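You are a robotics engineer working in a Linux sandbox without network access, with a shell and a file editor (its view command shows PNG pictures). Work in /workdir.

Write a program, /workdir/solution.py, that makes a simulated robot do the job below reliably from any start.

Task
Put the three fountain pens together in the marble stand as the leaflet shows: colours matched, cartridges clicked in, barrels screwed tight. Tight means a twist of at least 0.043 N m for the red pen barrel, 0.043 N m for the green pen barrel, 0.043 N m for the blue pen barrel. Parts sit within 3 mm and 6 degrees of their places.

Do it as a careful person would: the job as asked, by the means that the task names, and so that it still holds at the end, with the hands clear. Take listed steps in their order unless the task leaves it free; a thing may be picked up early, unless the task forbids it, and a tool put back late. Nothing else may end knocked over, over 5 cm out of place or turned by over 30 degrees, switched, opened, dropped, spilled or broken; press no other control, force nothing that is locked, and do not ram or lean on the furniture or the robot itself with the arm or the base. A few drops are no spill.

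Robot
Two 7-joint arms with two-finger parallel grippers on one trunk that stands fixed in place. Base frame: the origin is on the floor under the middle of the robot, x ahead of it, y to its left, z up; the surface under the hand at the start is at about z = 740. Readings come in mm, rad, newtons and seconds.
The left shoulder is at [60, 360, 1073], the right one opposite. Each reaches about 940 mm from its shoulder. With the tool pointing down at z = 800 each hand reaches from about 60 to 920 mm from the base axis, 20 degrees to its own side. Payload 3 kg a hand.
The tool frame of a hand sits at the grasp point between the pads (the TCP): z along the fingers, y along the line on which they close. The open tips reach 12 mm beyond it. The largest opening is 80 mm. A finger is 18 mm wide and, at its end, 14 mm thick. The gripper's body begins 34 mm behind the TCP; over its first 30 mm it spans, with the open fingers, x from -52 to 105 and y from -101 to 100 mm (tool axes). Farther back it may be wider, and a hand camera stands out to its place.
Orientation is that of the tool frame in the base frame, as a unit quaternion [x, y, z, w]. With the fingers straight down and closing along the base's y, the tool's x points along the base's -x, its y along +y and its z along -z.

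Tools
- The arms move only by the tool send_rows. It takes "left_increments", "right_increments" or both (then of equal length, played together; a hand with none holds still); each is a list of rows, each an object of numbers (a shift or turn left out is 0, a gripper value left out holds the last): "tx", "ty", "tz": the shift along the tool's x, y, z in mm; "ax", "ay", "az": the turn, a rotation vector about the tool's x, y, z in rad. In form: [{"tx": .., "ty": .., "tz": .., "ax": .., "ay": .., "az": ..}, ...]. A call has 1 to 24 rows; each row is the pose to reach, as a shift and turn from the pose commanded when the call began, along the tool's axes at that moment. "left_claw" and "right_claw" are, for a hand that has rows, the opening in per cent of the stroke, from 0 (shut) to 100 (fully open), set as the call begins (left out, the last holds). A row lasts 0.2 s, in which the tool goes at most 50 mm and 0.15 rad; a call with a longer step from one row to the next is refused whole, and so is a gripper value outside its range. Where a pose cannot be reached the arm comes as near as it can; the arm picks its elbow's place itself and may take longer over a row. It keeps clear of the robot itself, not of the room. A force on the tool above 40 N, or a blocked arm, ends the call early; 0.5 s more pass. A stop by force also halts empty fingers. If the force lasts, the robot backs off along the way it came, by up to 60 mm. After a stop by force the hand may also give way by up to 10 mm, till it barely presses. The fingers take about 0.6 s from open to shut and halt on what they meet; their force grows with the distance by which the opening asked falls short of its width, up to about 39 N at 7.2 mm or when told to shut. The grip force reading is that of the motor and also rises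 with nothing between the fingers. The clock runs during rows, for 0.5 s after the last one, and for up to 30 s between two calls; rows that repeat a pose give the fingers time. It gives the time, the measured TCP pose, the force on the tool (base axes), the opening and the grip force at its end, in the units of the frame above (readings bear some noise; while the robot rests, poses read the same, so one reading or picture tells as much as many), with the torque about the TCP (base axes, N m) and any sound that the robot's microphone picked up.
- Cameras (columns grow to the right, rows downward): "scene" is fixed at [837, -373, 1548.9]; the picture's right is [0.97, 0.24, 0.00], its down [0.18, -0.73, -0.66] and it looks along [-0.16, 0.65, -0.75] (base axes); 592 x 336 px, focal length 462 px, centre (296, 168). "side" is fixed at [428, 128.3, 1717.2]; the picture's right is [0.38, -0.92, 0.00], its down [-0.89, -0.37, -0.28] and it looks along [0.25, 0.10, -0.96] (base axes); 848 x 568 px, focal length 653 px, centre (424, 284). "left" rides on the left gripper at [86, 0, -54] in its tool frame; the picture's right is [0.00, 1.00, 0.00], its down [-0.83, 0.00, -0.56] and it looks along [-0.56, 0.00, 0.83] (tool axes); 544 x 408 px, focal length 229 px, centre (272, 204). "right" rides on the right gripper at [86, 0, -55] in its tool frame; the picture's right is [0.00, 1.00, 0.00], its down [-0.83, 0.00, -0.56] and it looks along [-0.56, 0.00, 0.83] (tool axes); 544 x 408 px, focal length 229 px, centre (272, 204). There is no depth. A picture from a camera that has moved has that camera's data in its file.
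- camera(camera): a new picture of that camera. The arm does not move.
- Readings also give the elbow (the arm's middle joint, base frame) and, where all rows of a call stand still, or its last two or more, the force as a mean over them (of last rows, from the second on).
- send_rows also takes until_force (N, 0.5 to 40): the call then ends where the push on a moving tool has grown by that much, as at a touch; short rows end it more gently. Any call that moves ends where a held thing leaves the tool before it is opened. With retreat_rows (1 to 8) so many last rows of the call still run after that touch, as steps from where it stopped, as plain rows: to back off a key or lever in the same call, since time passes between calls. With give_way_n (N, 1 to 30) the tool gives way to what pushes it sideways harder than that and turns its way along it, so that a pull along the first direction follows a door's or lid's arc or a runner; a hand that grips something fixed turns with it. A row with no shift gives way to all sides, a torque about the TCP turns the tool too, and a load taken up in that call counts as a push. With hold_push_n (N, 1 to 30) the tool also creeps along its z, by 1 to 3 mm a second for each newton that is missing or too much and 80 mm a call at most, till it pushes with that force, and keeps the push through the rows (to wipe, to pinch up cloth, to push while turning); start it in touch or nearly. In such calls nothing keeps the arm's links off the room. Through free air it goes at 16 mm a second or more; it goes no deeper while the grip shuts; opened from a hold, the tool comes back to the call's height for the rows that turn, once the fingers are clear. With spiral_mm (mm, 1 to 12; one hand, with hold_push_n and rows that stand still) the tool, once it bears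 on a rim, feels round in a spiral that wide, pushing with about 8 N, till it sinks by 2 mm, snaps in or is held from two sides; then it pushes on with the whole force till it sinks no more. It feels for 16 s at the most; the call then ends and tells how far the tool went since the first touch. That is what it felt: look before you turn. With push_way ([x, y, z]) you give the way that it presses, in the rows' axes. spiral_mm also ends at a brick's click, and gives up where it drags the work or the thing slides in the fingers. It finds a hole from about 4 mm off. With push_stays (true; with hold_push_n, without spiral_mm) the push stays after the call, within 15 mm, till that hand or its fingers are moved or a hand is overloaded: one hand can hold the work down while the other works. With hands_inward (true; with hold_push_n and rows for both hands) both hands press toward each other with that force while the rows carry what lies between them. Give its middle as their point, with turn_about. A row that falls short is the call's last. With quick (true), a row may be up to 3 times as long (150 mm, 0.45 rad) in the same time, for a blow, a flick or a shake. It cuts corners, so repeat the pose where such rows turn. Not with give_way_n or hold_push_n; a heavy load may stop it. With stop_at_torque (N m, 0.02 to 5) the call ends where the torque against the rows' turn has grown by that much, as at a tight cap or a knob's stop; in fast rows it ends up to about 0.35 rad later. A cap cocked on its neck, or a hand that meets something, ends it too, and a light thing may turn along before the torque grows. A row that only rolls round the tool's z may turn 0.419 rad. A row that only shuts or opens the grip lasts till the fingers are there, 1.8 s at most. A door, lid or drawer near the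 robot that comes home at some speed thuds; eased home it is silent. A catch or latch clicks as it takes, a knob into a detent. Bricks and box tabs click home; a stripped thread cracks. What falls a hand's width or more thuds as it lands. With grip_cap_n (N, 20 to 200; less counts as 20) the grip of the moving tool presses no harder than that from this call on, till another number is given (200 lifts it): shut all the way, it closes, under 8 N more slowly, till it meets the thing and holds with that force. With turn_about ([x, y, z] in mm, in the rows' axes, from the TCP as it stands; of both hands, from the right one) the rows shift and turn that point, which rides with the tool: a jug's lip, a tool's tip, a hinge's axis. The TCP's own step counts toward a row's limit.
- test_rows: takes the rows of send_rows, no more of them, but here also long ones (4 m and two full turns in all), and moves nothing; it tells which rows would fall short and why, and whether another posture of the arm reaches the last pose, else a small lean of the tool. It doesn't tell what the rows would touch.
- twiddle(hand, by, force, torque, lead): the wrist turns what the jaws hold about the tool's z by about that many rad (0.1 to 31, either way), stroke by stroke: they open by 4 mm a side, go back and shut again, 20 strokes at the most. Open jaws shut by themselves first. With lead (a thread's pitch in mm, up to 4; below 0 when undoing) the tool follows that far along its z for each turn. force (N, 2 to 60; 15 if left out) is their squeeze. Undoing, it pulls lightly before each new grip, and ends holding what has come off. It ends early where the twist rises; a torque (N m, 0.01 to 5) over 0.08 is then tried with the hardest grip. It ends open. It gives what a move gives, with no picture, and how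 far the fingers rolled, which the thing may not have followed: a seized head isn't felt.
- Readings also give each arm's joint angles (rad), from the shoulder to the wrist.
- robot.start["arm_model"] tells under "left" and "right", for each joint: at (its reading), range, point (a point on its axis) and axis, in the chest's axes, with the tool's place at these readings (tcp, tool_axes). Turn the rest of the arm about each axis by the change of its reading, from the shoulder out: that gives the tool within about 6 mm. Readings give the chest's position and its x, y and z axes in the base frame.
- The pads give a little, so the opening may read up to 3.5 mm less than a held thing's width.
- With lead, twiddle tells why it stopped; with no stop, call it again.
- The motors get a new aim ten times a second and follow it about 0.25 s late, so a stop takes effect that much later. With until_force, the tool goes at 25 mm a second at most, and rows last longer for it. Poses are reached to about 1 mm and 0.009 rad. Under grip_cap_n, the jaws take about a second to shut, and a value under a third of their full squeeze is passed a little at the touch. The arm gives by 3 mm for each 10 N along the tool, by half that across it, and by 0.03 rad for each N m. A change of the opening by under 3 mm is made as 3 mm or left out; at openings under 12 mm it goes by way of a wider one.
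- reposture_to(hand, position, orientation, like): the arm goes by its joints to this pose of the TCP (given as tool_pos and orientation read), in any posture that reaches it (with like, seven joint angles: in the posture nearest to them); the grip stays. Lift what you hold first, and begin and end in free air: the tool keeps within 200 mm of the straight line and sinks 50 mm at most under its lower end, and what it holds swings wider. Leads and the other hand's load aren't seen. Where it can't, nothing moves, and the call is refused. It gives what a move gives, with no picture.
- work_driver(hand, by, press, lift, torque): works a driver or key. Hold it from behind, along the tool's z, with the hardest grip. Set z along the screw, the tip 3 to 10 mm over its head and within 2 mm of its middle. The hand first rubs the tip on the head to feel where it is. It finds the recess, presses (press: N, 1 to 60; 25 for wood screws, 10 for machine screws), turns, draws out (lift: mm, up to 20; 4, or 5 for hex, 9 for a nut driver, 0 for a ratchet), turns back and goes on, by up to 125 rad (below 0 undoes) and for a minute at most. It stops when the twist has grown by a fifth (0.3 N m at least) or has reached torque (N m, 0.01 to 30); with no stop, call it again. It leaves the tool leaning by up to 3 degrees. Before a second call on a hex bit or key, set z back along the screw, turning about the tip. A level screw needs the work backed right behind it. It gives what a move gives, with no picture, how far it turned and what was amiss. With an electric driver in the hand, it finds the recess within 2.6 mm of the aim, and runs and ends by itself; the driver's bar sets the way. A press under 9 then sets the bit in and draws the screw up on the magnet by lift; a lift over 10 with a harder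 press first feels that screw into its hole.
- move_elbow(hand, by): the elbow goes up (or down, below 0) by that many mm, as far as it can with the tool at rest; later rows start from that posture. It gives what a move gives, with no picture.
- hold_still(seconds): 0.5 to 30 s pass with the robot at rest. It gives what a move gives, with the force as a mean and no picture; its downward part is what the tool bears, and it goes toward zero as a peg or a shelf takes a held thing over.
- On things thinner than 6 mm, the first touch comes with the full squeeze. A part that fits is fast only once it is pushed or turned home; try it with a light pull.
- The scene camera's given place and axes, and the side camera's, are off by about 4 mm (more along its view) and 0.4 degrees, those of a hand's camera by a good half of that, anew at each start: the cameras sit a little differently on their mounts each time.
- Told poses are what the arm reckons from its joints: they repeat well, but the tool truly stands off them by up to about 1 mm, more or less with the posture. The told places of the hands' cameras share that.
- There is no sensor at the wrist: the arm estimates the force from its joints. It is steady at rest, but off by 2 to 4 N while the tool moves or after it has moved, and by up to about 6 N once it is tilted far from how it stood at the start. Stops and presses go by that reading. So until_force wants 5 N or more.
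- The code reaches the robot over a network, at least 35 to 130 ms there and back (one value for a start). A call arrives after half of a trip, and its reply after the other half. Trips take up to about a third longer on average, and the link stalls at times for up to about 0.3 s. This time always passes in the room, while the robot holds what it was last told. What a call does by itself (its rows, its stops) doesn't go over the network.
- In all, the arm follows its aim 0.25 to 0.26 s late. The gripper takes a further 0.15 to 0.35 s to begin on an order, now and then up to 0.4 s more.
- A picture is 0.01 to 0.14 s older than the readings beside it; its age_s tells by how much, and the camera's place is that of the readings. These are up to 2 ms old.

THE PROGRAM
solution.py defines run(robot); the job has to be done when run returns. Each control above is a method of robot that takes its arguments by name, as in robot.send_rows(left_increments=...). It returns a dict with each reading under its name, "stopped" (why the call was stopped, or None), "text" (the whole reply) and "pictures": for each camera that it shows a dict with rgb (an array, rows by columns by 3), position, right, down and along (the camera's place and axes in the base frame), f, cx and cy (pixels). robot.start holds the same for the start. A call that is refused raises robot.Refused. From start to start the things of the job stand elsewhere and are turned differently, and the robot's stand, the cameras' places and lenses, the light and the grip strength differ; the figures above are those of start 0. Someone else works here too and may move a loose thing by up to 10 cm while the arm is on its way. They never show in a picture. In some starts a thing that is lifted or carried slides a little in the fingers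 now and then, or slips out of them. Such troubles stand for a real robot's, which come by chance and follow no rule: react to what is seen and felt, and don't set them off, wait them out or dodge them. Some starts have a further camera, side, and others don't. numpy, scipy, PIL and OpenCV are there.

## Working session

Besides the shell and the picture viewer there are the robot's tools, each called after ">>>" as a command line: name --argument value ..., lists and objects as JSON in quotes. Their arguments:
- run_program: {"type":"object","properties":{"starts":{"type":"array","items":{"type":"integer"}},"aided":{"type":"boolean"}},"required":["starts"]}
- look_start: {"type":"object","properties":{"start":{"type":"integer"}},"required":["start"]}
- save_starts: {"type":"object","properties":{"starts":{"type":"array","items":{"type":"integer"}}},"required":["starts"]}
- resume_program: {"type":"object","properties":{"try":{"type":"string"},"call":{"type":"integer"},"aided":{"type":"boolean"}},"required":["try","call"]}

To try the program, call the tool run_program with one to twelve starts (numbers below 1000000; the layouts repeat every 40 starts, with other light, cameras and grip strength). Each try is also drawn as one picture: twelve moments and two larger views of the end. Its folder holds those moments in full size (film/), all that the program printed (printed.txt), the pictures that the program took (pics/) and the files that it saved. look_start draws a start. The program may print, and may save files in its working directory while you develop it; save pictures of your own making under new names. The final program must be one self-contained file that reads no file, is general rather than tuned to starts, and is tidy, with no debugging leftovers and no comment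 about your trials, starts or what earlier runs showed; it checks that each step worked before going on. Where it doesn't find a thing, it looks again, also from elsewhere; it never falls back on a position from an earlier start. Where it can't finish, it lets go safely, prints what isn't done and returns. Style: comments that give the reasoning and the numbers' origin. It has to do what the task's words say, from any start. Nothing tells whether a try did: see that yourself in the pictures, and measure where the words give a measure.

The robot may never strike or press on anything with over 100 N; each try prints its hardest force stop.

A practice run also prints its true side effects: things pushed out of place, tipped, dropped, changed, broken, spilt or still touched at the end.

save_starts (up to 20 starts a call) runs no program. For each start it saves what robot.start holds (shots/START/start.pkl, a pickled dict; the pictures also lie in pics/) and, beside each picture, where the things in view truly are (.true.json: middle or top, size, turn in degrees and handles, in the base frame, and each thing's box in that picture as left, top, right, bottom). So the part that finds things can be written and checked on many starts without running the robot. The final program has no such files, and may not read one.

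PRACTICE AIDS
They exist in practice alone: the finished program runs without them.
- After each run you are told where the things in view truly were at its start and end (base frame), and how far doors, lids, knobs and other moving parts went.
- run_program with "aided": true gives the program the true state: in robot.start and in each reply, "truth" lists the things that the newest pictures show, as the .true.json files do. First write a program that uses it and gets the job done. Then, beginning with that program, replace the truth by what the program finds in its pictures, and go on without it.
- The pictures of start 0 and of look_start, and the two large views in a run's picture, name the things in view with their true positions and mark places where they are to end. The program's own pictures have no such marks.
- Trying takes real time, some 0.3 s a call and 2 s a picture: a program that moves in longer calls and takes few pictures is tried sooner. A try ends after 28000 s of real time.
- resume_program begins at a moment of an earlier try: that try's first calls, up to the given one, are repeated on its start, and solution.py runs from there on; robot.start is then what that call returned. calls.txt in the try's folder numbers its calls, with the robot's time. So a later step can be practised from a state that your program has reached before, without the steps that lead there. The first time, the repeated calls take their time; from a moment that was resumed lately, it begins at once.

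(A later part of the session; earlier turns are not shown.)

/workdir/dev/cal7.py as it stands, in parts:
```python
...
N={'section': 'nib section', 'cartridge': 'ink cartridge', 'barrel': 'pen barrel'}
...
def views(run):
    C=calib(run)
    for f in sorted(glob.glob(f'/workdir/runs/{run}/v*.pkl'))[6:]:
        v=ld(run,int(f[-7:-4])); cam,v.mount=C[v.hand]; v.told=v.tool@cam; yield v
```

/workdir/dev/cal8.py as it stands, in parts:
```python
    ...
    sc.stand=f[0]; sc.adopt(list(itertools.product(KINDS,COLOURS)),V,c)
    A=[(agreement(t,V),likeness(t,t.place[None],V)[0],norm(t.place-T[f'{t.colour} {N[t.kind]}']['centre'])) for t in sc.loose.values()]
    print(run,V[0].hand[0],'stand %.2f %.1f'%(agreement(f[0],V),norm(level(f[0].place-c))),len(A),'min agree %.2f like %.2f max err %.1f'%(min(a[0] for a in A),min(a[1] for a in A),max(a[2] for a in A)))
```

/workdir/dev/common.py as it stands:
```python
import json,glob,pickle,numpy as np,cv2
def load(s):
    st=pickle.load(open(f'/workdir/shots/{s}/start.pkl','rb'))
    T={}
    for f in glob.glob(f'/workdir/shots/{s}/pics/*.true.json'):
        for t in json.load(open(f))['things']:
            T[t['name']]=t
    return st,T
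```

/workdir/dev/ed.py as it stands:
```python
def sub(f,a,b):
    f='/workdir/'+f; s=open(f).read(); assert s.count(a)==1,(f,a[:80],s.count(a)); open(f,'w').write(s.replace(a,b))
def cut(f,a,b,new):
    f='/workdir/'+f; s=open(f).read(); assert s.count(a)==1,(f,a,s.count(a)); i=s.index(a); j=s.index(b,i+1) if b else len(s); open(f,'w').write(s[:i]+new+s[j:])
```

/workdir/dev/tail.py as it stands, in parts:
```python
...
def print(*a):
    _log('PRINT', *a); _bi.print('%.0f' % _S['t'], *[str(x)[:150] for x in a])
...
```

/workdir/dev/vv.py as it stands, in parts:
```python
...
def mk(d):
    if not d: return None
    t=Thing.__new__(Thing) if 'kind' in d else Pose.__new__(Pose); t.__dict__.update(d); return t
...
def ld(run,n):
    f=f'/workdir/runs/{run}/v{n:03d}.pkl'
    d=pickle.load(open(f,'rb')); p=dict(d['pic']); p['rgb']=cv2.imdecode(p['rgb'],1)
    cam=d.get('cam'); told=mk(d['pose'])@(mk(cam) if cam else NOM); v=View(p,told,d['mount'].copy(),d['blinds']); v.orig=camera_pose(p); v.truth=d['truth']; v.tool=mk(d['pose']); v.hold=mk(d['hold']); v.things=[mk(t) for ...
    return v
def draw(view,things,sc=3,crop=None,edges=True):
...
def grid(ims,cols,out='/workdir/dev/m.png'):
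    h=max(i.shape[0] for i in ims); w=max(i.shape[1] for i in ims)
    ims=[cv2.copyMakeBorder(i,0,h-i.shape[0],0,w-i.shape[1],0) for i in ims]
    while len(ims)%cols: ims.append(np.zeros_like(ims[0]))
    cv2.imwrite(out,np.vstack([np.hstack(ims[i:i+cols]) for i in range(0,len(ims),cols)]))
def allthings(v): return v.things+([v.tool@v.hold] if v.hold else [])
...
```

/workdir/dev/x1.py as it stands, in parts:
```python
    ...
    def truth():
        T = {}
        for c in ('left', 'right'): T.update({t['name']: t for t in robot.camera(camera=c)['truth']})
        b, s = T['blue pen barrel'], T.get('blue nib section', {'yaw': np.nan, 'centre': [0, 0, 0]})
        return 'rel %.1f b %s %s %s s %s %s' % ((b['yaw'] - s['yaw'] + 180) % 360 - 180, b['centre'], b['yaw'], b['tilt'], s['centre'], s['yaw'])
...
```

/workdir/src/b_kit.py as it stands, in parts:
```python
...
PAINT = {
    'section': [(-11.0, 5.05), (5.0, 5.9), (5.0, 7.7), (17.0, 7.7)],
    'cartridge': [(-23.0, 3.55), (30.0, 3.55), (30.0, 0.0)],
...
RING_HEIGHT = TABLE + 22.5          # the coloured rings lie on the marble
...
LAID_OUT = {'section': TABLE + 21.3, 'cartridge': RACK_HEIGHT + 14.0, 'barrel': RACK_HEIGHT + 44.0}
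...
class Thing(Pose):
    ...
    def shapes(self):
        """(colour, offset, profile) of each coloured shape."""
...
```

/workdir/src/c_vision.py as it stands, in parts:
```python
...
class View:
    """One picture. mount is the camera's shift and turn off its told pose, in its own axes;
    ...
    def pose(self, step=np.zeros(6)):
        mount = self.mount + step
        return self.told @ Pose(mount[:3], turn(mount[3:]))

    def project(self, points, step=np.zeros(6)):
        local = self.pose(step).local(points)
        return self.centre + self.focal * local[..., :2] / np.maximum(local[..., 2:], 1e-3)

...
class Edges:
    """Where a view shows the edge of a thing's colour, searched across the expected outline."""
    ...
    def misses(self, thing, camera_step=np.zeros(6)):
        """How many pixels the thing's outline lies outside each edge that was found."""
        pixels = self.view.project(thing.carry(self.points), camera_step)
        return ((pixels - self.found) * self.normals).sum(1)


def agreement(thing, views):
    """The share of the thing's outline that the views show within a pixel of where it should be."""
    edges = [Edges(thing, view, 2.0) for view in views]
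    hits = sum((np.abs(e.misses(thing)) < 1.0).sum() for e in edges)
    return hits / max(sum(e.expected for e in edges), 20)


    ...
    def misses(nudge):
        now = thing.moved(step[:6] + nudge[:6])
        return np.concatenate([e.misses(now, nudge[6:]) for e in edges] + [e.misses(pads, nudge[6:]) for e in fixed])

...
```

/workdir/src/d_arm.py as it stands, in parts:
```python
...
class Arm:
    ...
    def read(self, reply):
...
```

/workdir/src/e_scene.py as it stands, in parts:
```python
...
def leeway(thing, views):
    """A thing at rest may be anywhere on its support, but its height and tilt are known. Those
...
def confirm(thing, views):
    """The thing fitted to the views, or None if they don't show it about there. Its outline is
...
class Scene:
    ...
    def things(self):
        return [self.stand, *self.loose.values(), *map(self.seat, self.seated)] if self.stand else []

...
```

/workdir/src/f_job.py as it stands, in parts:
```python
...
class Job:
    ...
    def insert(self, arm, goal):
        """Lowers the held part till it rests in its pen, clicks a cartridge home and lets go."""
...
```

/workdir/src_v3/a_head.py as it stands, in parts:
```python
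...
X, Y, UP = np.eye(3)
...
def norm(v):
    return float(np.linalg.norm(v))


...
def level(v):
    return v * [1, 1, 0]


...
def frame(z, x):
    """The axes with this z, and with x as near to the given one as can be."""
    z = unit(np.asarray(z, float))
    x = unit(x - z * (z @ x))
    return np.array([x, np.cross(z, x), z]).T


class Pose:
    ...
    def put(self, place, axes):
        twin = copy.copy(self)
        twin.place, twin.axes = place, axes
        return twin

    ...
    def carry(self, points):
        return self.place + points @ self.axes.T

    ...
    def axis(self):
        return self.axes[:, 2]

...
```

```bash
cd /workdir/dev; cat > hold2.py <<'EOF'
from cal7 import *
R={}; G=([.7,.3,.7,.005,.01],[1,.3,1.5,.005,.01],[1,.3,1.5,.005,.03],[1,.3,2,.005,.1])
for run in sys.argv[1:]:
    run=os.path.basename(run)
    for v in views(run):
        if not v.hold or not (v.tool@v.hold).stands: continue
        st=confirm(v.things[0],[v]); h=v.tool@v.hold; x=v.truth.get(f'{h.colour} {N[h.kind]}'); xs=v.truth.get('marble pen stand')
        if not st or not x or not xs: continue
        F=frame(UP,v.tool.axes[:,0]); half=HALF_LENGTH[h.kind]; off=level(st.place-xs['centre'])+(st.place[2]-RING_HEIGHT)*UP
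        row=[]
        for g in G:
            s=fit(h,np.array(g+[FIXED]),[v],reaches=(12.,7.,4.,2.,2.))
            row.append([*((s.at(-half)-(x['centre']+off-half*h.axis))@F),(s.axis-h.axis)@F[:,0]*57.3,agreement(s,[v])])
        if x['tilt']>2 or abs(row[2][3])>2: print(run,v.n,h,'tilt',x['tilt'],np.array(row)[:,3],(h.place-x['centre']-off)@F)
        else: R.setdefault(h.kind,[]).append(row); R.setdefault(h.kind+' prior',[]).append([(h.place-x['centre']-off)@F])
for k,r in R.items(): print(k,len(r)); print(np.hstack([np.mean(r,0),np.std(r,0)]))
EOF
python3 hold2.py ../runs/020_*
```

```text
020_start0 19 blue section tilt 0 [0.32 0.39 2.11 2.79] [-0.57 -0.32  0.41]
020_start0 29 green cartridge tilt 0 [0.37 0.19 2.86 5.04] [ 0.98 -0.1   0.69]
020_start0 30 green cartridge tilt 0 [0.36 0.21 2.29 5.13] [ 0.99 -0.56 -0.13]
020_start1 24 red cartridge tilt 0 [0.09 0.14 3.29 6.72] [ 2.46 -0.11 -0.28]
020_start1 25 red cartridge tilt 0 [0.14 0.09 2.09 6.59] [ 3.17 -0.49 -0.42]
020_start1 26 red cartridge tilt 11 [0.08 0.08 1.68 7.55] [ 4.52 -0.4  -0.34]
020_start1 27 red cartridge tilt 11 [0.02 0.02 0.98 6.38] [ 4.36 -0.87  0.4 ]
020_start1 28 red cartridge tilt 11 [0.04 0.04 1.57 6.91] [ 4.34 -0.74  0.36]
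020_start1 30 red cartridge tilt 1 [0.09 0.09 2.76 6.87] [ 3.27 -0.09 -1.15]
020_start1 35 green cartridge tilt 0 [0.18 0.29 2.26 6.06] [ 1.93  0.02 -0.65]
020_start1 39 blue cartridge tilt 0 [0.16 0.16 3.27 5.6 ] [ 2.07 -0.39 -0.2 ]
020_start1 40 blue cartridge tilt 0 [0.14 0.15 2.79 5.69] [ 1.81 -0.22  0.57]
020_start1 46 red barrel tilt 19 [-0.48 -0.41 -5.7  -7.61] [-0.45 -0.22  0.37]
020_start1 47 red barrel tilt 19 [-0.56 -0.59 -6.05 -7.22] [-0.99 -0.44  0.33]
020_start1 48 red barrel tilt 19 [-0.42 -0.36 -5.16 -7.73] [-0.92 -0.58 -0.1 ]
020_start1 49 red barrel tilt 7 [-0.56 -0.49 -4.53 -7.83] [-1.   -0.33  0.39]
020_start1 50 red barrel tilt 7 [-0.57 -0.5  -4.47 -7.9 ] [-1.08 -0.34  0.03]
020_start1 51 red barrel tilt 19 [-0.49 -0.41 -5.64 -7.27] [-0.18 -0.45 -0.43]
020_start1 52 red barrel tilt 19 [-0.59 -0.59 -5.71 -6.84] [-1.92 -1.28  0.23]
020_start1 53 red barrel tilt 19 [-0.36 -0.32 -4.63 -7.19] [ 0.13 -0.04 -0.08]
020_start1 54 red barrel tilt 7 [-0.57 -0.49 -5.06 -7.39] [-1.65  0.22 -0.2 ]
020_start1 55 red barrel tilt 6 [-0.58 -0.5  -4.49 -7.36] [-0.96 -0.62  0.25]
020_start1 56 red barrel tilt 19 [-0.49 -0.42 -5.53 -7.27] [ 0.48 -0.79 -0.59]
020_start1 57 red barrel tilt 19 [-0.6  -0.6  -5.77 -6.91] [-0.85 -0.39 -0.5 ]
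020_start1 58 red barrel tilt 19 [-0.35 -0.33 -5.19 -6.95] [-0.24 -0.39 -0.07]
020_start1 59 red barrel tilt 7 [-0.59 -0.51 -5.18 -7.41] [-1.71 -0.41  0.73]
020_start1 60 red barrel tilt 6 [-0.59 -0.5  -4.73 -7.47] [-1.63  0.11 -0.21]
020_start12 24 red cartridge tilt 0 [0.33 0.2  2.76 4.98] [ 0.98 -1.06  0.13]
020_start12 25 red cartridge tilt 0 [0.33 0.21 2.84 4.91] [ 1.04 -0.29  1.03]
020_start12 29 green cartridge tilt 0 [0.22 0.21 2.91 4.72] [ 0.87 -0.55 -1.2 ]
020_start12 30 green cartridge tilt 0 [0.19 0.18 2.92 4.72] [ 0.63 -0.34 -0.92]
020_start12 34 blue cartridge tilt 0 [0.29 0.24 2.16 3.42] [-0.91 -0.65 -1.04]
020_start12 35 blue cartridge tilt 0 [0.32 0.23 2.2  3.47] [-0.99 -0.47 -0.84]
020_start23 9 blue section tilt 0 [0.22 0.29 2.26 3.68] [ 1.04  0.6  -1.53]
020_start23 10 blue section tilt 0 [0.21 0.3  2.36 3.39] [ 1.2   0.39 -0.66]
020_start23 14 green section tilt 1 [0.14 0.25 2.2  3.22] [ 0.89  0.3  -3.28]
020_start23 15 green section tilt 1 [0.1  0.23 2.35 3.6 ] [ 0.43  0.21 -2.56]
020_start23 19 red section tilt 0 [0.22 0.23 2.64 3.75] [ 0.13 -0.93 -0.9 ]
020_start23 20 red section tilt 0 [0.24 0.26 2.52 3.62] [-0.16 -0.36 -0.2 ]
020_start23 24 blue cartridge tilt 1 [0.34 0.19 2.4  5.4 ] [ 1.18 -0.3   0.42]
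020_start23 25 blue cartridge tilt 0 [0.34 0.19 2.31 5.49] [ 0.94 -0.13  0.13]
020_start23 29 green cartridge tilt 0 [0.28 0.16 2.36 4.95] [0.58 0.47 1.06]
020_start25 14 green section tilt 0 [0.39 0.35 2.25 2.89] [-0.64 -0.88  1.08]
020_start25 15 green section tilt 0 [0.17 0.4  2.39 2.96] [-0.57 -0.95  1.73]
020_start3 29 green cartridge tilt 0 [0.29 0.22 2.38 4.08] [-0.23 -0.11 -1.01]
020_start3 30 green cartridge tilt 0 [0.28 0.21 2.1  4.01] [-0.53 -0.03 -0.33]
020_start4 9 blue section tilt 0 [0.25 0.34 2.13 2.88] [ 0.62 -0.2  -1.92]
020_start4 10 blue section tilt 1 [0.24 0.31 2.18 2.93] [ 0.26  0.41 -2.02]
020_start4 25 blue cartridge tilt 0 [0.25 0.15 2.06 4.65] [0.11 0.4  0.07]
020_start6 35 green cartridge tilt 0 [0.29 0.28 2.04 2.95] [-0.37 -0.11 -0.83]
020_start6 40 red cartridge tilt 0 [0.24 0.29 2.02 2.93] [ 0.74 -0.12  0.28]
020_start6 41 red cartridge tilt 0 [0.24 0.27 2.29 3.55] [ 0.58 -0.2   0.02]
020_start6 54 green barrel tilt 3 [0.58 0.44 0.95 1.1 ] [ 1.16  0.08 -0.43]
020_start7 23 red section tilt 0 [0.38 0.37 2.05 2.85] [0.89 0.21 0.23]
020_start7 34 green cartridge tilt 19 [-0.19 -0.2  -2.12 -3.68] [-3.43  1.42 -2.15]
020_start7 35 green cartridge tilt 19 [-0.23 -0.24 -2.47 -3.77] [-3.56  0.77 -2.26]
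020_start7 36 green cartridge tilt 19 [-0.2  -0.2  -2.39 -3.82] [-3.46 -0.11 -3.07]
020_start7 37 green cartridge tilt 7 [-0.18 -0.19 -2.3  -3.87] [-4.18 -0.56 -1.56]
020_start7 38 green cartridge tilt 6 [-0.17 -0.17 -1.95 -3.82] [-4.49 -0.33 -2.03]
020_start7 39 green cartridge tilt 23 [-0.13 -0.13 -1.53 -8.3 ] [-5.39  0.53 -3.06]
020_start7 40 green cartridge tilt 23 [-0.14 -0.14 -1.62 -8.12] [-5.32  0.76 -3.06]
020_start7 41 green cartridge tilt 23 [-0.14 -0.14 -1.56 -8.22] [-4.49  0.54 -3.77]
020_start7 42 green cartridge tilt 11 [-0.15 -0.15 -1.31 -8.43] [-5.78 -0.87 -1.75]
020_start7 43 green cartridge tilt 11 [-0.11 -0.11 -1.02 -8.3 ] [-5.77 -0.7  -2.29]
020_start7 44 green cartridge tilt 23 [-0.13 -0.15 -1.56 -8.4 ] [-5.9   0.48 -3.83]
020_start7 45 green cartridge tilt 23 [-0.14 -0.14 -1.61 -8.07] [-4.44  0.81 -3.31]
020_start7 46 green cartridge tilt 23 [-0.14 -0.14 -1.6  -8.25] [-5.51 -0.77 -3.41]
020_start7 47 green cartridge tilt 11 [-0.16 -0.17 -1.31 -8.55] [-5.86 -0.34 -1.75]
020_start7 48 green cartridge tilt 10 [-0.13 -0.13 -1.04 -8.41] [-5.93 -0.42 -2.22]
020_start7 49 green cartridge tilt 23 [-0.13 -0.13 -1.54 -8.32] [-5.26  0.16 -3.14]
020_start7 50 green cartridge tilt 23 [-0.14 -0.14 -1.62 -8.13] [-4.96  0.06 -3.52]
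020_start7 51 green cartridge tilt 23 [-0.14 -0.14 -1.58 -8.28] [-4.66  0.24 -3.02]
020_start7 52 green cartridge tilt 11 [-0.14 -0.14 -1.28 -8.43] [-5.65 -0.81 -1.6 ]
020_start7 53 green cartridge tilt 11 [-0.12 -0.13 -1.1  -8.15] [-6.39 -0.49 -1.91]
020_start7 54 green cartridge tilt 23 [-0.13 -0.14 -1.57 -8.46] [-4.6   0.47 -3.84]
020_start7 55 green cartridge tilt 22 [-0.15 -0.15 -1.63 -8.19] [-5.55 -0.48 -3.29]
020_start7 56 green cartridge tilt 23 [-0.14 -0.14 -1.62 -8.33] [-5.83  0.18 -3.59]
020_start7 57 green cartridge tilt 11 [-0.14 -0.14 -1.31 -8.61] [-6.14 -0.64 -2.11]
020_start7 58 green cartridge tilt 11 [-0.13 -0.11 -1.07 -8.17] [-6.03 -0.13 -1.44]
020_start9 52 green cartridge tilt 0 [0.24 0.25 2.08 3.76] [ 0.35 -0.16 -0.67]
020_start9 56 blue cartridge tilt 0 [0.26 0.3  2.12 3.5 ] [ 0.73 -0.12 -1.09]
020_start9 57 blue cartridge tilt 0 [0.24 0.13 2.76 4.85] [-0.16 -0.21 -1.57]
020_start9 61 red barrel tilt 1 [-0.23 -0.21 -5.4  -6.16] [-0.67  0.47 -1.34]
020_start9 62 red barrel tilt 1 [-0.13 -0.13 -6.04 -7.55] [-0.69  0.77 -1.11]
section 48
[[-0.93 -0.24 -0.37  0.32  0.54  0.74  0.43  0.86  0.09  0.16]
 [-1.32 -0.23 -0.6   0.34  0.61  0.79  0.43  0.67  0.07  0.13]
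 [-2.08 -0.25 -0.35  1.57  0.67  0.73  0.43  0.65  0.34  0.12]
 [-2.55 -0.26 -0.14  2.42  0.69  0.62  0.43  0.68  0.64  0.11]]
section prior 48
[[-0.31 -0.24 -0.32  0.91  0.43  1.64]]
cartridge 36
[[-0.86 -0.22 -0.45  0.16  0.85  1.68  0.5   0.93  0.13  0.11]
 [-0.98 -0.22 -1.2   0.16  0.85  1.78  0.5   1.05  0.13  0.11]
 [-1.92 -0.22 -0.98  1.2   0.9   1.45  0.49  1.13  0.61  0.09]
 [-3.52 -0.22 -1.83  3.22  0.94  1.13  0.5   0.87  1.85  0.06]]
cartridge prior 36
[[-0.51 -0.18 -0.41  1.87  0.54  0.68]]
barrel 59
[[ 1.17 -0.02  0.03 -0.06  0.77  0.85  0.59  0.55  0.26  0.1 ]
 [ 1.12 -0.02 -0.08 -0.11  0.78  0.9   0.59  0.58  0.2   0.09]
 [ 1.24 -0.02 -0.14 -0.33  0.78  0.88  0.59  0.6   0.54  0.09]
 [ 1.25 -0.02 -0.2  -0.43  0.78  0.9   0.59  0.64  0.65  0.09]]
barrel prior 59
[[1.03 0.23 0.44 1.08 0.55 0.58]]
```

```bash
cd /workdir/dev; cat > model.py <<'EOF'
from cal7 import *
# collect (view, true thing, role) with the told-world offset taken from the stand
D=[]
for run in sys.argv[1:]:
    run=os.path.basename(run); V=list(views(run)); O={}
    for v in V:
        xs=v.truth.get('marble pen stand')
        if xs and v.things and norm(level(v.tool.place-v.things[0].place))<100:
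            st=confirm(v.things[0],[v])
            if st: v.off=level(st.place-xs['centre'])+(st.place[2]-RING_HEIGHT)*UP; O.setdefault(v.hand,[]).append(v.off)
    for v in V:
        if v.hand not in O: continue
        off=np.median(O[v.hand],0); v.tint={k:a.astype(np.float16) for k,a in v.tint.items()}; use=[]
        for t in allthings(v)[1:]:
            x=v.truth.get(f'{t.colour} {N[t.kind]}')
            if not x or norm(level(t.place-v.tool.place))>25: continue
            held=v.hold is not None and t.name==v.hold.name
            if t.stands and x['tilt']<2 and t.axis[2]>.9998:
                c=np.array(x['centre'],float)+off
                if not held: c[2]=t.place[2]+off[2] if abs(t.place[2]-x['centre'][2])<1.6 and t.pivot else (LAID_OUT[t.kind]+off[2] if not t.pivot else c[2])
                use.append((t.put(c,np.eye(3)),'held' if held else 'seat' if t.pivot else 'pick'))
        if use:
            q=dict(rgb=v.rgb.astype(np.uint8),f=v.focal,cx=v.centre[0],cy=v.centre[1]); D.append((run,v.n,q,v.told.__dict__,v.mount,v.free>0,[(t.__dict__,r) for t,r in use],v.tool.__dict__))
pickle.dump(D,open('/tmp/model.pkl','wb')); print(len(D))
EOF
python3 model.py ../runs/020_* ; cat > model2.py <<'EOF'
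from vv import *
D=pickle.load(open('/tmp/model.pkl','rb'))
def items():
    for run,n,q,told,m,free,use,tool in D:
        v=View(q,mk(told),m); v.free=free.astype(np.float32); v.n=n; v.run=run; v.tool=mk(tool)
        for t,r in use: yield v,mk(t),r
if __name__=='__main__':
    ims=[]; c={}
    for v,t,r in items():
        if t.kind!=sys.argv[1] or norm(t.place-v.pose().place)>170: continue
        k=(r,v.run)
        if k in c or sum(a==r for a,_ in c)>=4: continue
        c[k]=1; p=v.project(t.place).astype(int); ims.append((r,draw(v,[t],4,(p[0]-35,max(p[1]-95,0),p[0]+35,p[1]+65))))
    grid([i for _,i in sorted(ims,key=lambda a:a[0])],6)
EOF
python3 model2.py cartridge
```

```text
506
```

View /workdir/dev/m.png

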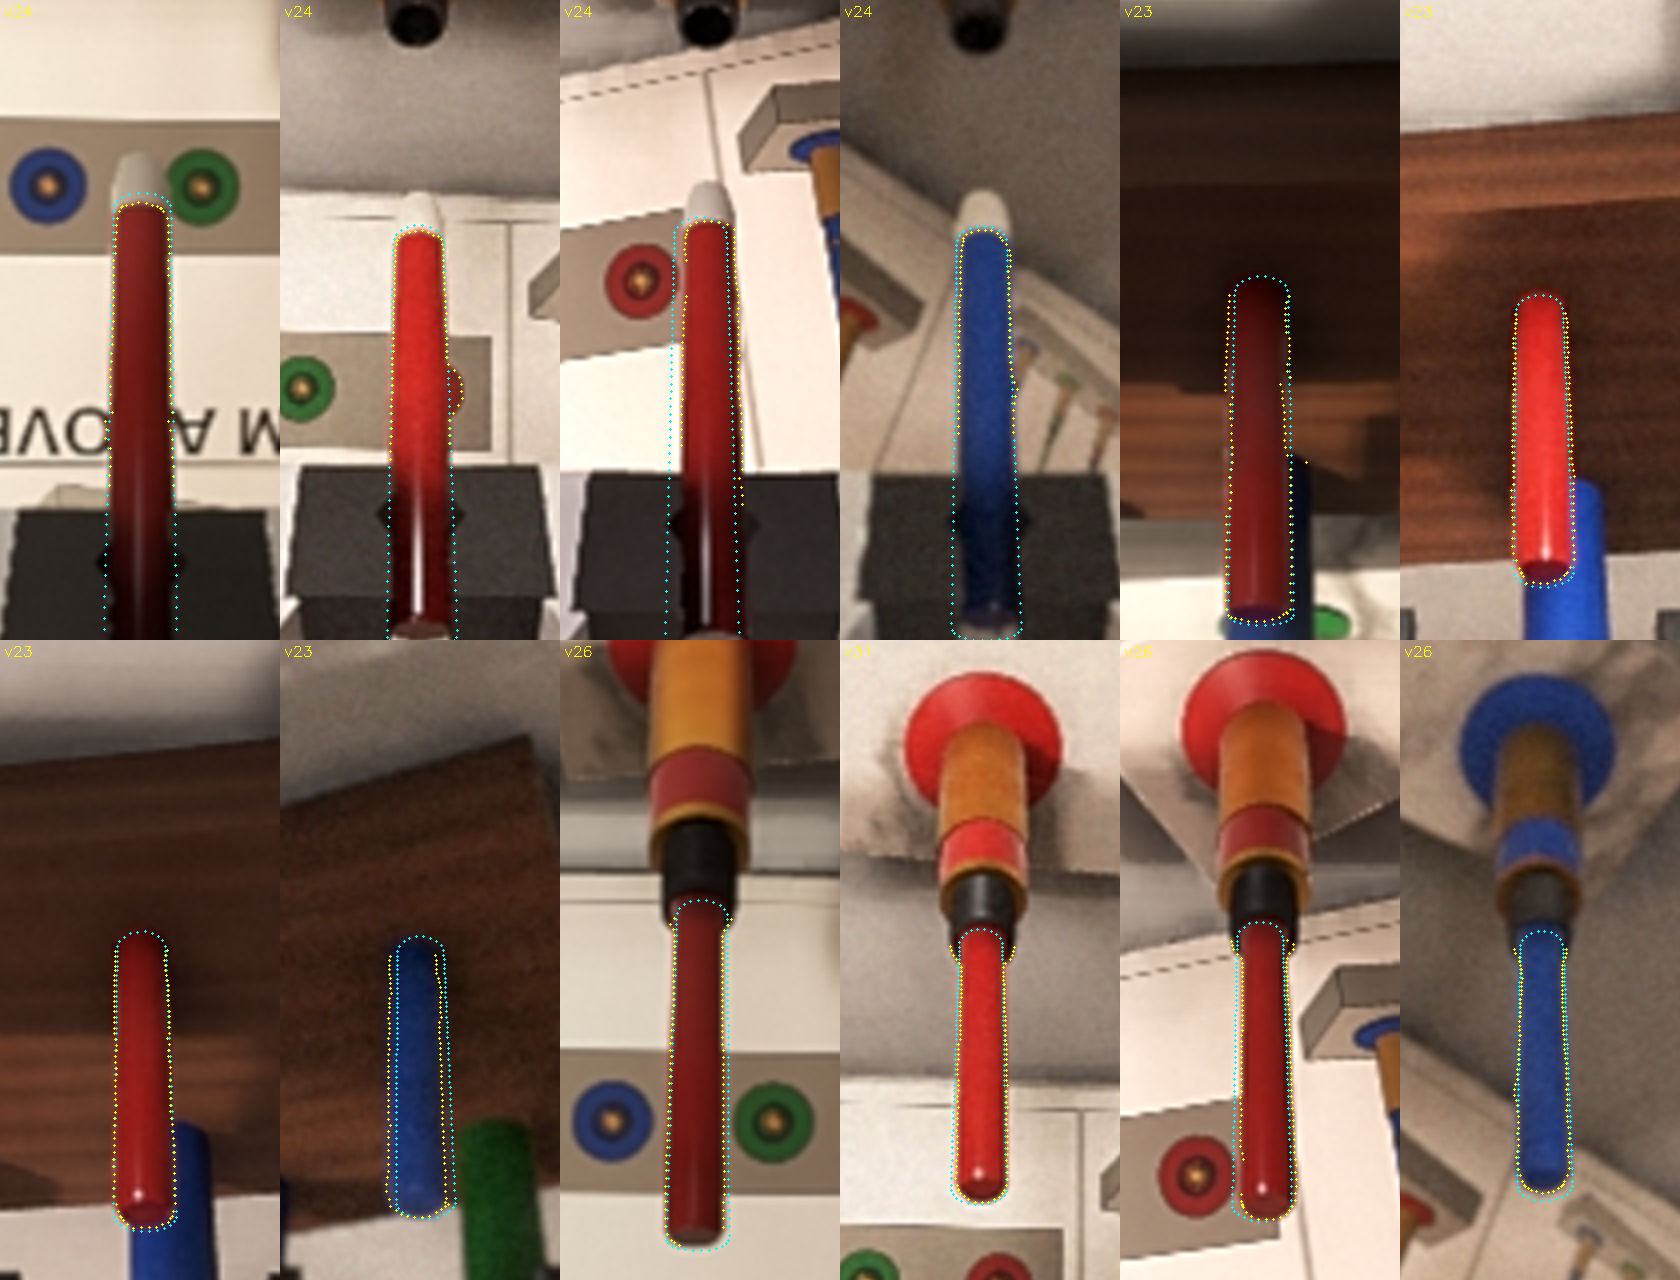

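```bash
cd /workdir/dev; cat > model3.py <<'EOF'
from model2 import *
R={}
for v,t,r in items():
    d=norm(t.place-v.pose().place)
    if d>200: continue
    s=fit(t,np.array([1e-3,1e-3,1e-3,1e-5,1e-5,FIXED]),[v],(2.,))
    # lateral alignment only
    F=frame(UP,v.tool.axes[:,0]); t=t.put(t.place,F); t=fit(t,np.array([1e-3,2,1e-3,.01,1e-5,FIXED]),[v],(4.,2.))
    e=Edges(t,v,3.); m=e.misses(t); q=e.points
    mm=m*np.linalg.norm(t.carry(q)-v.pose().place,axis=1)/v.focal
    side=np.abs(e.normals[:,0])>.9; end=np.abs(e.normals[:,1])>.8
    pr=t.shapes()[0][2]; mid=(pr[0][0]+pr[-1][0])/2
    segs={'low':end&(q[:,2]<mid),'top':end&(q[:,2]>mid)}
    cuts={'section':[-11,-3,5,17.1],'cartridge':[-23,-5,12,30.1],'barrel':[-42,-15,15,31,44.1]}[t.kind]
    for a,b in zip(cuts,cuts[1:]): segs['side %d..%d'%(a,b)]=side&(q[:,2]>=a)&(q[:,2]<b)
    for k,c in segs.items():
        if c.sum()>=3:
            val=np.median(mm[c]) if k in('low','top') else np.nan if not((c&(q[:,1]>0)).any() and (c&(q[:,1]<0)).any()) else (np.median(mm[c&(q[:,1]>0)])+np.median(mm[c&(q[:,1]<0)]))/2
            R.setdefault((t.kind,r,k),{}).setdefault(t.colour,[]).append(val)
for k in sorted(R): print(*k,*['| %s %.2f sd %.2f n%d'%(c[0],np.nanmean(R[k][c]),np.nanstd(R[k][c]),len(R[k][c])) for c in sorted(R[k])])
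EOF
python3 model3.py 2>&1 | grep -v -i warn
```

```text
  for k in sorted(R): print(*k,*['| %s %.2f sd %.2f n%d'%(c[0],np.nanmean(R[k][c]),np.nanstd(R[k][c]),len(R[k][c])) for c in sorted(R[k])])
  var = nanvar(a, axis=axis, dtype=dtype, out=out, ddof=ddof,
barrel held low | b -0.80 sd 0.39 n25 | g -0.96 sd 0.31 n17 | r -0.93 sd 0.51 n18
barrel held side -15..15 | b 0.05 sd 0.21 n25 | g 0.13 sd 0.16 n17 | r 0.01 sd 0.17 n18
barrel held side -42..-15 | b 0.18 sd 0.24 n25 | g 0.27 sd 0.20 n17 | r 0.13 sd 0.31 n18
barrel held side 15..31 | b nan sd nan n1 | g nan sd nan n1 | r nan sd nan n3
barrel held side 31..44 | b 0.00 sd 0.27 n23 | g 0.10 sd 0.18 n17 | r 0.04 sd 0.21 n18
barrel held top | b 0.18 sd 0.46 n25 | g 0.30 sd 0.47 n17 | r 0.34 sd 0.59 n20
barrel pick low | b -1.04 sd 0.30 n15 | g -0.73 sd 0.35 n11 | r -1.25 sd 0.43 n13
barrel pick side -15..15 | b -0.16 sd 0.28 n15 | g 0.24 sd 0.31 n11 | r -0.15 sd 0.25 n13
barrel pick side -42..-15 | b 0.07 sd 0.44 n15 | g 0.27 sd 0.38 n11 | r -0.43 sd 0.14 n13
barrel pick side 15..31 | b -0.16 sd 0.26 n15 | g 0.01 sd 0.26 n11 | r -0.18 sd 0.18 n13
barrel pick side 31..44 | b -0.12 sd 0.21 n15 | g -0.10 sd 0.17 n11 | r -0.17 sd 0.12 n13
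barrel pick top | b -0.14 sd 0.22 n15 | g -0.21 sd 0.18 n11 | r -0.20 sd 0.27 n13
barrel seat low | b -0.86 sd 0.69 n38 | g -0.92 sd 0.64 n36 | r -1.04 sd 0.81 n36
barrel seat side -15..15 | b 0.01 sd 0.32 n43 | g 0.22 sd 0.28 n36 | r -0.00 sd 0.33 n43
barrel seat side -42..-15 | b 0.20 sd 0.52 n43 | g 0.47 sd 0.46 n36 | r -0.27 sd 1.19 n43
barrel seat side 15..31 | b -0.08 sd 0.36 n43 | g 0.06 sd 0.28 n36 | r -0.03 sd 0.33 n42
barrel seat side 31..44 | b -0.09 sd 0.17 n43 | g -0.06 sd 0.21 n36 | r -0.09 sd 0.24 n41
barrel seat top | b -0.30 sd 0.38 n43 | g -0.23 sd 0.27 n36 | r -0.25 sd 0.41 n43
cartridge held low | b 0.60 sd 0.28 n20 | g 0.69 sd 0.38 n20 | r 0.63 sd 0.41 n22
cartridge held side -23..-5 | b 0.17 sd 0.08 n20 | g 0.16 sd 0.09 n20 | r 0.20 sd 0.18 n22
cartridge held side -5..12 | b 0.11 sd 0.14 n18 | g 0.14 sd 0.10 n20 | r 0.09 sd 0.16 n22
cartridge held side 12..30 | r nan sd nan n1
cartridge held top | b 0.75 sd 0.19 n11 | g 1.28 sd 0.24 n10 | r 0.86 sd 0.50 n8
cartridge pick side -23..-5 | b 0.08 sd 0.27 n18 | g 0.09 sd 0.19 n15 | r -0.16 sd 0.12 n15
cartridge pick side -5..12 | b 0.05 sd 0.22 n18 | g -0.11 sd 0.18 n15 | r -0.10 sd 0.23 n15
cartridge pick side 12..30 | b 0.12 sd 0.15 n18 | g -0.01 sd 0.23 n15 | r -0.08 sd 0.19 n15
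cartridge pick top | b 0.45 sd 0.42 n17 | g 0.83 sd 0.31 n15 | r 0.52 sd 0.38 n15
cartridge seat side -23..-5 | b -0.22 sd 0.59 n65 | g -0.33 sd 0.68 n53 | r -0.10 sd 0.56 n69
cartridge seat side -5..12 | b -0.11 sd 0.74 n64 | g -0.20 sd 0.81 n53 | r 0.11 sd 0.15 n71
cartridge seat side 12..30 | b -0.19 sd 0.80 n61 | g -0.07 sd 0.65 n53 | r 0.11 sd 0.26 n70
cartridge seat top | b 0.67 sd 0.30 n14 | g 0.69 sd 0.36 n9 | r 0.39 sd 0.62 n20
section held low | b 0.68 sd 0.30 n20 | g 0.64 sd 0.40 n20 | r 0.61 sd 0.51 n20
section held side -11..-3 | b 0.47 sd 0.20 n20 | g 0.74 sd 0.25 n20 | r 0.42 sd 0.43 n20
section held side -3..5 | b 0.10 sd 0.38 n20 | g 0.14 sd 0.44 n20 | r 0.27 sd 0.45 n19
section held side 5..17 | b 0.39 sd 0.06 n3 | r nan sd nan n1
section held top | b 0.17 sd 0.42 n20 | g 0.30 sd 0.39 n20 | r 0.20 sd 0.48 n20
section seat side 5..17 | b 0.44 sd 0.46 n39 | g 0.71 sd 0.52 n39 | r 0.41 sd 0.43 n44
section seat top | b 0.12 sd 0.52 n41 | g 0.23 sd 0.45 n44 | r -0.11 sd 0.49 n48
```

```bash
cd /workdir; python3 - <<'EOF'
import sys; sys.path.insert(0,'dev')
from ed import *
cut('src/b_kit.py',"    'section': [(-11.0","    'ring':","""    'section': [(-10.0, 4.55), (5.0, 5.8), (5.0, 7.3), (17.0, 7.3)],
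    'cartridge': [(-22.0, 3.45), (29.3, 3.45), (29.3, 0.0)],
    'barrel': [(-43.6, 7.2), (15.0, 7.25), (31.0, 6.75), (44.0, 5.3)],
""")
EOF
cd dev; python3 model3.py 2>&1 | grep -v -i "warn\|nan"; sed -i 's/^        if x\[.tilt.\]>2 or abs(row\[2\]\[3\])>2: print/        if x["tilt"]>2 or abs(row[2][3])>2.5: (v.n%4==0) and print/' hold2.py; python3 hold2.py ../runs/020_*
```

```text
barrel held low | b -0.20 sd 0.34 n25 | g -0.28 sd 0.36 n17 | r -0.21 sd 0.49 n18
barrel held side -15..15 | b 0.02 sd 0.21 n25 | g 0.09 sd 0.15 n17 | r -0.04 sd 0.20 n18
barrel held side -42..-15 | b 0.09 sd 0.24 n25 | g 0.19 sd 0.19 n17 | r 0.01 sd 0.30 n18
barrel held side 31..44 | b 0.14 sd 0.31 n23 | g 0.26 sd 0.20 n17 | r 0.13 sd 0.19 n20
barrel held top | b 0.11 sd 0.46 n25 | g 0.26 sd 0.47 n17 | r 0.30 sd 0.60 n20
barrel pick low | b -0.49 sd 0.30 n15 | g -0.18 sd 0.30 n11 | r -0.74 sd 0.47 n13
barrel pick side -15..15 | b -0.19 sd 0.29 n15 | g 0.21 sd 0.31 n11 | r -0.19 sd 0.25 n13
barrel pick side -42..-15 | b -0.08 sd 0.39 n15 | g 0.07 sd 0.35 n11 | r -0.57 sd 0.14 n13
barrel pick side 15..31 | b -0.14 sd 0.26 n15 | g 0.04 sd 0.26 n11 | r -0.15 sd 0.19 n13
barrel pick side 31..44 | b -0.05 sd 0.20 n15 | g -0.04 sd 0.18 n11 | r -0.11 sd 0.13 n13
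barrel pick top | b -0.21 sd 0.22 n15 | g -0.28 sd 0.17 n11 | r -0.27 sd 0.28 n13
barrel seat low | b -0.37 sd 0.68 n37 | g -0.48 sd 0.65 n36 | r -0.64 sd 0.93 n36
barrel seat side -15..15 | b -0.01 sd 0.32 n42 | g 0.20 sd 0.28 n36 | r -0.04 sd 0.33 n43
barrel seat side -42..-15 | b 0.09 sd 0.52 n42 | g 0.37 sd 0.44 n36 | r -0.42 sd 1.19 n42
barrel seat side 15..31 | b -0.10 sd 0.43 n43 | g 0.07 sd 0.29 n36 | r -0.01 sd 0.32 n42
barrel seat side 31..44 | b -0.03 sd 0.18 n43 | g -0.01 sd 0.21 n36 | r -0.02 sd 0.29 n41
barrel seat top | b -0.39 sd 0.38 n43 | g -0.30 sd 0.27 n36 | r -0.33 sd 0.41 n43
cartridge held low | b -0.12 sd 0.28 n20 | g -0.08 sd 0.37 n20 | r -0.11 sd 0.37 n22
cartridge held side -23..-5 | b 0.06 sd 0.11 n20 | g 0.07 sd 0.07 n20 | r 0.08 sd 0.16 n22
cartridge held side -5..12 | b 0.02 sd 0.13 n18 | g 0.05 sd 0.08 n20 | r -0.01 sd 0.14 n22
cartridge held top | b 0.93 sd 0.58 n20 | g 1.15 sd 0.38 n18 | r 0.80 sd 0.66 n18
cartridge pick side -23..-5 | b -0.02 sd 0.24 n18 | g 0.00 sd 0.19 n15 | r -0.25 sd 0.14 n15
cartridge pick side -5..12 | b -0.04 sd 0.22 n18 | g -0.22 sd 0.18 n15 | r -0.20 sd 0.23 n15
cartridge pick side 12..30 | b 0.02 sd 0.14 n18 | g -0.13 sd 0.23 n15 | r -0.18 sd 0.18 n15
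cartridge pick top | b -0.11 sd 0.41 n17 | g 0.23 sd 0.36 n15 | r -0.06 sd 0.40 n15
cartridge seat side -23..-5 | b -0.19 sd 0.72 n65 | g -0.29 sd 0.59 n53 | r -0.20 sd 0.53 n69
cartridge seat side -5..12 | b -0.10 sd 0.79 n65 | g -0.29 sd 0.81 n53 | r 0.01 sd 0.15 n71
cartridge seat side 12..30 | b -0.28 sd 0.77 n61 | g -0.15 sd 0.64 n53 | r 0.05 sd 0.12 n71
cartridge seat top | b 0.10 sd 0.32 n14 | g 0.09 sd 0.37 n9 | r -0.08 sd 0.62 n20
section held low | b -0.37 sd 0.31 n20 | g -0.40 sd 0.39 n20 | r -0.44 sd 0.52 n20
section held side -11..-3 | b -0.02 sd 0.21 n20 | g 0.26 sd 0.27 n20 | r 0.03 sd 0.30 n20
section held side -3..5 | b -0.09 sd 0.33 n20 | g -0.06 sd 0.38 n20 | r 0.07 sd 0.41 n19
section held side 5..17 | b -0.04 sd 0.07 n3
section held top | b 0.40 sd 0.44 n20 | g 0.56 sd 0.38 n20 | r 0.44 sd 0.44 n20
section seat side 5..17 | b 0.11 sd 0.53 n38 | g 0.32 sd 0.54 n39 | r 0.07 sd 0.47 n44
section seat top | b 0.41 sd 0.46 n40 | g 0.56 sd 0.45 n44 | r 0.24 sd 0.50 n48
020_start1 28 red cartridge tilt 11 [0.03 0.06 2.35 5.13] [ 4.34 -0.74  0.36]
020_start1 48 red barrel tilt 19 [-0.39 -0.41 -5.08 -6.68] [-0.92 -0.58 -0.1 ]
020_start1 52 red barrel tilt 19 [-0.57 -0.89 -4.87 -5.77] [-1.92 -1.28  0.23]
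020_start1 56 red barrel tilt 19 [-0.56 -0.49 -5.26 -6.19] [ 0.48 -0.79 -0.59]
020_start1 60 red barrel tilt 6 [-0.63 -0.55 -5.38 -6.43] [-1.63  0.11 -0.21]
020_start7 36 green cartridge tilt 19 [-0.15 -0.15 -1.86 -6.6 ] [-3.46 -0.11 -3.07]
020_start7 40 green cartridge tilt 23 [ -0.12  -0.13  -1.16 -11.17] [-5.32  0.76 -3.06]
020_start7 44 green cartridge tilt 23 [ -0.14  -0.14  -1.24 -10.97] [-5.9   0.48 -3.83]
020_start7 48 green cartridge tilt 10 [ -0.13  -0.13  -1.11 -11.41] [-5.93 -0.42 -2.22]
020_start7 52 green cartridge tilt 11 [ -0.16  -0.16  -1.3  -11.72] [-5.65 -0.81 -1.6 ]
020_start7 56 green cartridge tilt 23 [ -0.14  -0.14  -1.23 -11.52] [-5.83  0.18 -3.59]
section 60
[[-0.19 -0.27 -0.61  0.06  0.77  0.7   0.48  0.87  0.14  0.15]
 [-0.23 -0.27 -0.63  0.03  0.79  0.67  0.48  0.6   0.13  0.13]
 [-0.23 -0.27 -0.61  0.05  0.8   0.71  0.47  0.61  0.49  0.12]
 [-0.23 -0.27 -0.62  0.03  0.8   0.9   0.47  0.64  1.01  0.12]]
section prior 60
[[-0.19 -0.22 -0.42  0.89  0.45  1.61]]
cartridge 59
[[-0.17 -0.25 -0.41  0.11  0.9   1.2   0.44  0.79  0.14  0.08]
 [-0.43 -0.25 -0.77  0.15  0.9   1.1   0.45  0.82  0.12  0.07]
 [-1.   -0.26 -0.9   0.92  0.94  0.67  0.44  0.75  0.87  0.06]
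 [-1.45 -0.26 -1.1   1.62  0.95  0.75  0.45  0.77  1.55  0.07]]
cartridge prior 59
[[ 0.05 -0.2  -0.32  1.49  0.47  0.68]]
barrel 59
[[ 0.67 -0.06  0.11  0.2   0.8   0.71  0.6   0.56  0.31  0.09]
 [ 0.59 -0.06 -0.03  0.13  0.81  0.77  0.6   0.59  0.24  0.08]
 [ 0.57 -0.06  0.04  0.26  0.81  0.79  0.6   0.63  0.51  0.08]
 [ 0.56 -0.06  0.03  0.27  0.81  0.81  0.6   0.67  0.59  0.08]]
barrel prior 59
[[1.03 0.23 0.44 1.08 0.55 0.58]]
```

```bash
cd /workdir; python3 - <<'EOF'
import sys; sys.path.insert(0,'dev')
from ed import *
cut('src/b_kit.py',"    'section': [(-10.0","    'ring':","""    'section': [(-10.5, 4.5), (5.0, 5.8), (5.0, 7.3), (16.4, 7.3)],
    'cartridge': [(-22.0, 3.45), (29.3, 3.45), (29.3, 0.0)],
    'barrel': [(-44.0, 7.25), (15.0, 7.25), (31.0, 6.75), (44.2, 5.3)],
""")
EOF
cd dev; cat > chk.py <<'EOF'
from cal7 import *
for run in sys.argv[1:]:
    run=os.path.basename(run); A=[]; bad=[]
    for v in views(run):
        if not v.things or norm(level(v.tool.place-v.things[0].place))>130 or v.tool.place[2]>1000: continue
        st=v.things[0]; s=fit(st,leeway(st,[v]),[v]); a=agreement(s,[v]); A.append(a)
        if a<.52: bad.append('%d:%.2f'%(v.n,a))
    print(run,np.percentile(A,[0,10,50]),*bad)
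EOF
python3 chk.py ../runs/020_*; grep -n "PRINT\|confirm NO" ../runs/020_start{23,9,7}/log.txt | cut -c1-200 | head -50
```

```text
020_start0 [0.51 0.64 0.78] 38:0.51
020_start1 [0.66 0.74 0.78]
020_start12 [0.65 0.76 0.78]
020_start23 [0.34 0.36 0.76] 58:0.35 62:0.34 66:0.34 70:0.36 74:0.36 78:0.36
020_start25 [0.73 0.75 0.79]
020_start3 [0.66 0.73 0.78]
020_start4 [0.74 0.76 0.78]
020_start6 [0.55 0.57 0.76]
020_start7 [0.55 0.74 0.77]
020_start9 [0.34 0.52 0.73] 11:0.48 93:0.51 99:0.45 100:0.45 101:0.34
../runs/020_start23/log.txt:613: 721.6 #503   confirm NO stand@[ 669.  -445.4  762.3]/[ -0.   0. 100.] moved [ 0.1 -0.2 -0. ] a 0.35 l -0.09 ERR [-1.   1.6 -8.7] true [670.0, -447.0, 771.0] tilt 0 yaw
../runs/020_start23/log.txt:614: 721.6 #503 PRINT the stand is not where it was
../runs/020_start23/log.txt:644: 741.8 #519   confirm NO stand@[ 669.2 -445.1  762.4]/[  0.   0. 100.] moved [-0.1  0.4 -0. ] a 0.34 l -0.08 ERR [-0.8  1.9 -8.6] true [670.0, -447.0, 771.0] tilt 0 yaw
../runs/020_start23/log.txt:645: 741.8 #519 PRINT the stand is not where it was
../runs/020_start23/log.txt:675: 762.0 #535   confirm NO stand@[ 669.  -445.4  762.4]/[  0.  -0. 100.] moved [-0.4  0.2 -0. ] a 0.34 l -0.08 ERR [-1.   1.6 -8.6] true [670.0, -447.0, 771.0] tilt 0 yaw
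../runs/020_start23/log.txt:676: 762.0 #535 PRINT the stand is not where it was
../runs/020_start23/log.txt:706: 782.6 #551   confirm NO stand@[ 669.  -445.5  762.5]/[  0.   0. 100.] moved [-0.5  0.1 -0. ] a 0.35 l -0.08 ERR [-1.   1.5 -8.5] true [670.0, -447.0, 771.0] tilt 0 yaw
../runs/020_start23/log.txt:707: 782.6 #551 PRINT the stand is not where it was
../runs/020_start23/log.txt:737: 803.1 #567   confirm NO stand@[ 669.1 -445.4  762.4]/[  0.  -0. 100.] moved [-0.4  0.3 -0. ] a 0.36 l -0.09 ERR [-0.9  1.6 -8.6] true [670.0, -447.0, 771.0] tilt 0 yaw
../runs/020_start23/log.txt:738: 803.1 #567 PRINT the stand is not where it was
../runs/020_start23/log.txt:768: 823.5 #583   confirm NO stand@[ 669.4 -445.7  762.4]/[  0.  -0. 100.] moved [-0.1 -0.  -0. ] a 0.36 l -0.09 ERR [-0.6  1.3 -8.6] true [670.0, -447.0, 771.0] tilt 0 yaw
../runs/020_start23/log.txt:769: 823.5 #583 PRINT the stand is not where it was
../runs/020_start23/log.txt:776: 830.0 #589 PRINT not done: red barrel
../runs/020_start9/log.txt:179: 195.3 #142   confirm NO red section@[ 901.6 -201.9  797.1]/[ -1.   0. 100.] moved [-0.2  0.   0.1] a 0.42 l 0.05 ERR [-0.4  0.1  0.1] true [902.0, -202.0, 797.0] tilt 0
../runs/020_start9/log.txt:180: 195.3 #142 PRINT the red section is not in its pen
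../runs/020_start9/log.txt:360: 389.9 #314   confirm NO red section@[ 901.3 -202.   797.1]/[ -0.  -0. 100.] moved [-0.2 -0.1  0.1] a 0.40 l -0.23 ERR [-0.7 -0.   0.1] true [902.0, -202.0, 797.0] tilt 
../runs/020_start9/log.txt:366: 392.2 #317   confirm NO red section@[ 901.3 -202.   797.1]/[ -0.  -0. 100.] moved [-0.1 -0.   0.1] a 0.47 l -0.05 ERR [-0.7  0.   0.1] true [902.0, -202.0, 797.0] tilt 
../runs/020_start9/log.txt:517: 509.0 #405   confirm NO red cartridge@[ 900.1 -201.6  846. ]/[ -2.   0. 100.] moved [-1.2  0.2  0. ] a 0.04 l -0.03 ERR [-1.9  0.4  0. ] true [902.0, -202.0, 846.0] til
../runs/020_start9/log.txt:523: 510.5 #408   confirm NO red cartridge@[ 899.5 -202.4  846. ]/[ -4.  -1. 100.] moved [-1.9 -0.4  0. ] a 0.05 l -0.04 ERR [-2.5 -0.4  0. ] true [902.0, -202.0, 846.0] til
../runs/020_start9/log.txt:532: 536.8 #415   confirm NO red barrel@[ 907.7 -204.4  862.3]/[  8.  -1. 100.] moved [ 6.2 -2.4 -0.7] a 0.11 l -0.37 ERR [ 5.7 -2.4 -0.7] true [902.0, -202.0, 863.0] tilt 0
../runs/020_start9/log.txt:533: 536.8 #415 PRINT the red barrel is not in its pen
../runs/020_start9/log.txt:572: 567.0 #439 PRINT the right hand could not move: row 1 steps farther than a row can; nothing moved
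../runs/020_start9/log.txt:612: 599.1 #464 PRINT the right hand could not move: row 1 steps farther than a row can; nothing moved
../runs/020_start9/log.txt:652: 630.5 #489 PRINT the right hand could not move: row 1 steps farther than a row can; nothing moved
../runs/020_start9/log.txt:692: 662.2 #514 PRINT the right hand could not move: row 1 steps farther than a row can; nothing moved
../runs/020_start9/log.txt:732: 694.1 #539 PRINT the right hand could not move: row 1 steps farther than a row can; nothing moved
../runs/020_start9/log.txt:912: 978.7 #686   confirm NO stand@[ 833.8 -201.8  762.5]/[  0.  -0. 100.] moved [-0.3  0.2  0. ] a 0.33 l -0.11 ERR [-0.2  0.2 -8.5] true [834.0, -202.0, 771.0] tilt 0 yaw 
../runs/020_start9/log.txt:913: 978.7 #686 PRINT the stand is not where it was
../runs/020_start9/log.txt:1011:1144.2 #765 PRINT not done: red barrel
../runs/020_start7/log.txt:277: 305.7 #271   confirm NO blue section@[ 887.8 -158.1  796.8]/[  1.   0. 100.] moved [ 0.6  0.1 -0.2] a 0.17 l -0.75 ERR [ 0.8 -1.1 -0.2] true [887.0, -157.0, 797.0] tilt
../runs/020_start7/log.txt:283: 307.9 #274   confirm NO blue section@[ 887.9 -158.1  796.8]/[  2.  -0. 100.] moved [ 0.7 -0.1 -0.2] a 0.24 l -0.75 ERR [ 0.9 -1.1 -0.2] true [887.0, -157.0, 797.0] tilt
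../runs/020_start7/log.txt:332: 369.0 #307 PRINT the green cartridge came to rest 10 mm above its seat
../runs/020_start7/log.txt:385: 406.9 #340 PRINT the green cartridge came to rest -33 mm above its seat
../runs/020_start7/log.txt:434: 431.0 #369 PRINT the green cartridge came to rest -7 mm above its seat
../runs/020_start7/log.txt:483: 455.2 #398 PRINT the green cartridge came to rest -7 mm above its seat
../runs/020_start7/log.txt:532: 479.1 #427 PRINT the green cartridge came to rest -7 mm above its seat
../runs/020_start7/log.txt:581: 502.8 #456 PRINT the green cartridge came to rest -7 mm above its seat
../runs/020_start7/log.txt:686: 593.8 #527 PRINT the right hand could not move: row 1 steps farther than a row can; nothing moved
../runs/020_start7/log.txt:726: 627.0 #552 PRINT the right hand could not move: row 1 steps farther than a row can; nothing moved
../runs/020_start7/log.txt:766: 659.9 #577 PRINT the right hand could not move: row 1 steps farther than a row can; nothing moved
../runs/020_start7/log.txt:806: 692.9 #602 PRINT the right hand could not move: row 1 steps farther than a row can; nothing moved
../runs/020_start7/log.txt:846: 725.3 #627 PRINT the right hand could not move: row 1 steps farther than a row can; nothing moved
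../runs/020_start7/log.txt:886: 757.9 #652 PRINT the right hand could not move: row 1 steps farther than a row can; nothing moved
../runs/020_start7/log.txt:1003: 938.6 #748 PRINT not done: green cartridge, green barrel, blue barrel
```

```bash
cd /workdir/dev; python3 - <<'EOF'
from vv import *
import re
ims=[]
for run,n in (('020_start23',58),('020_start9',101),('020_start9',11),('020_start0',38)):
    v=ld(run,n); ims.append(draw(v,allthings(v),1))
L=open('/workdir/runs/020_start9/log.txt').read().split('\n')
for k in (178,531):
    n=int(re.findall(r'look \w+ v(\d+)','\n'.join(L[:k]))[-1]); v=ld('020_start9',n); ims.append(draw(v,allthings(v),1))
grid(ims,3)
EOF
```

```text
(no output)
```

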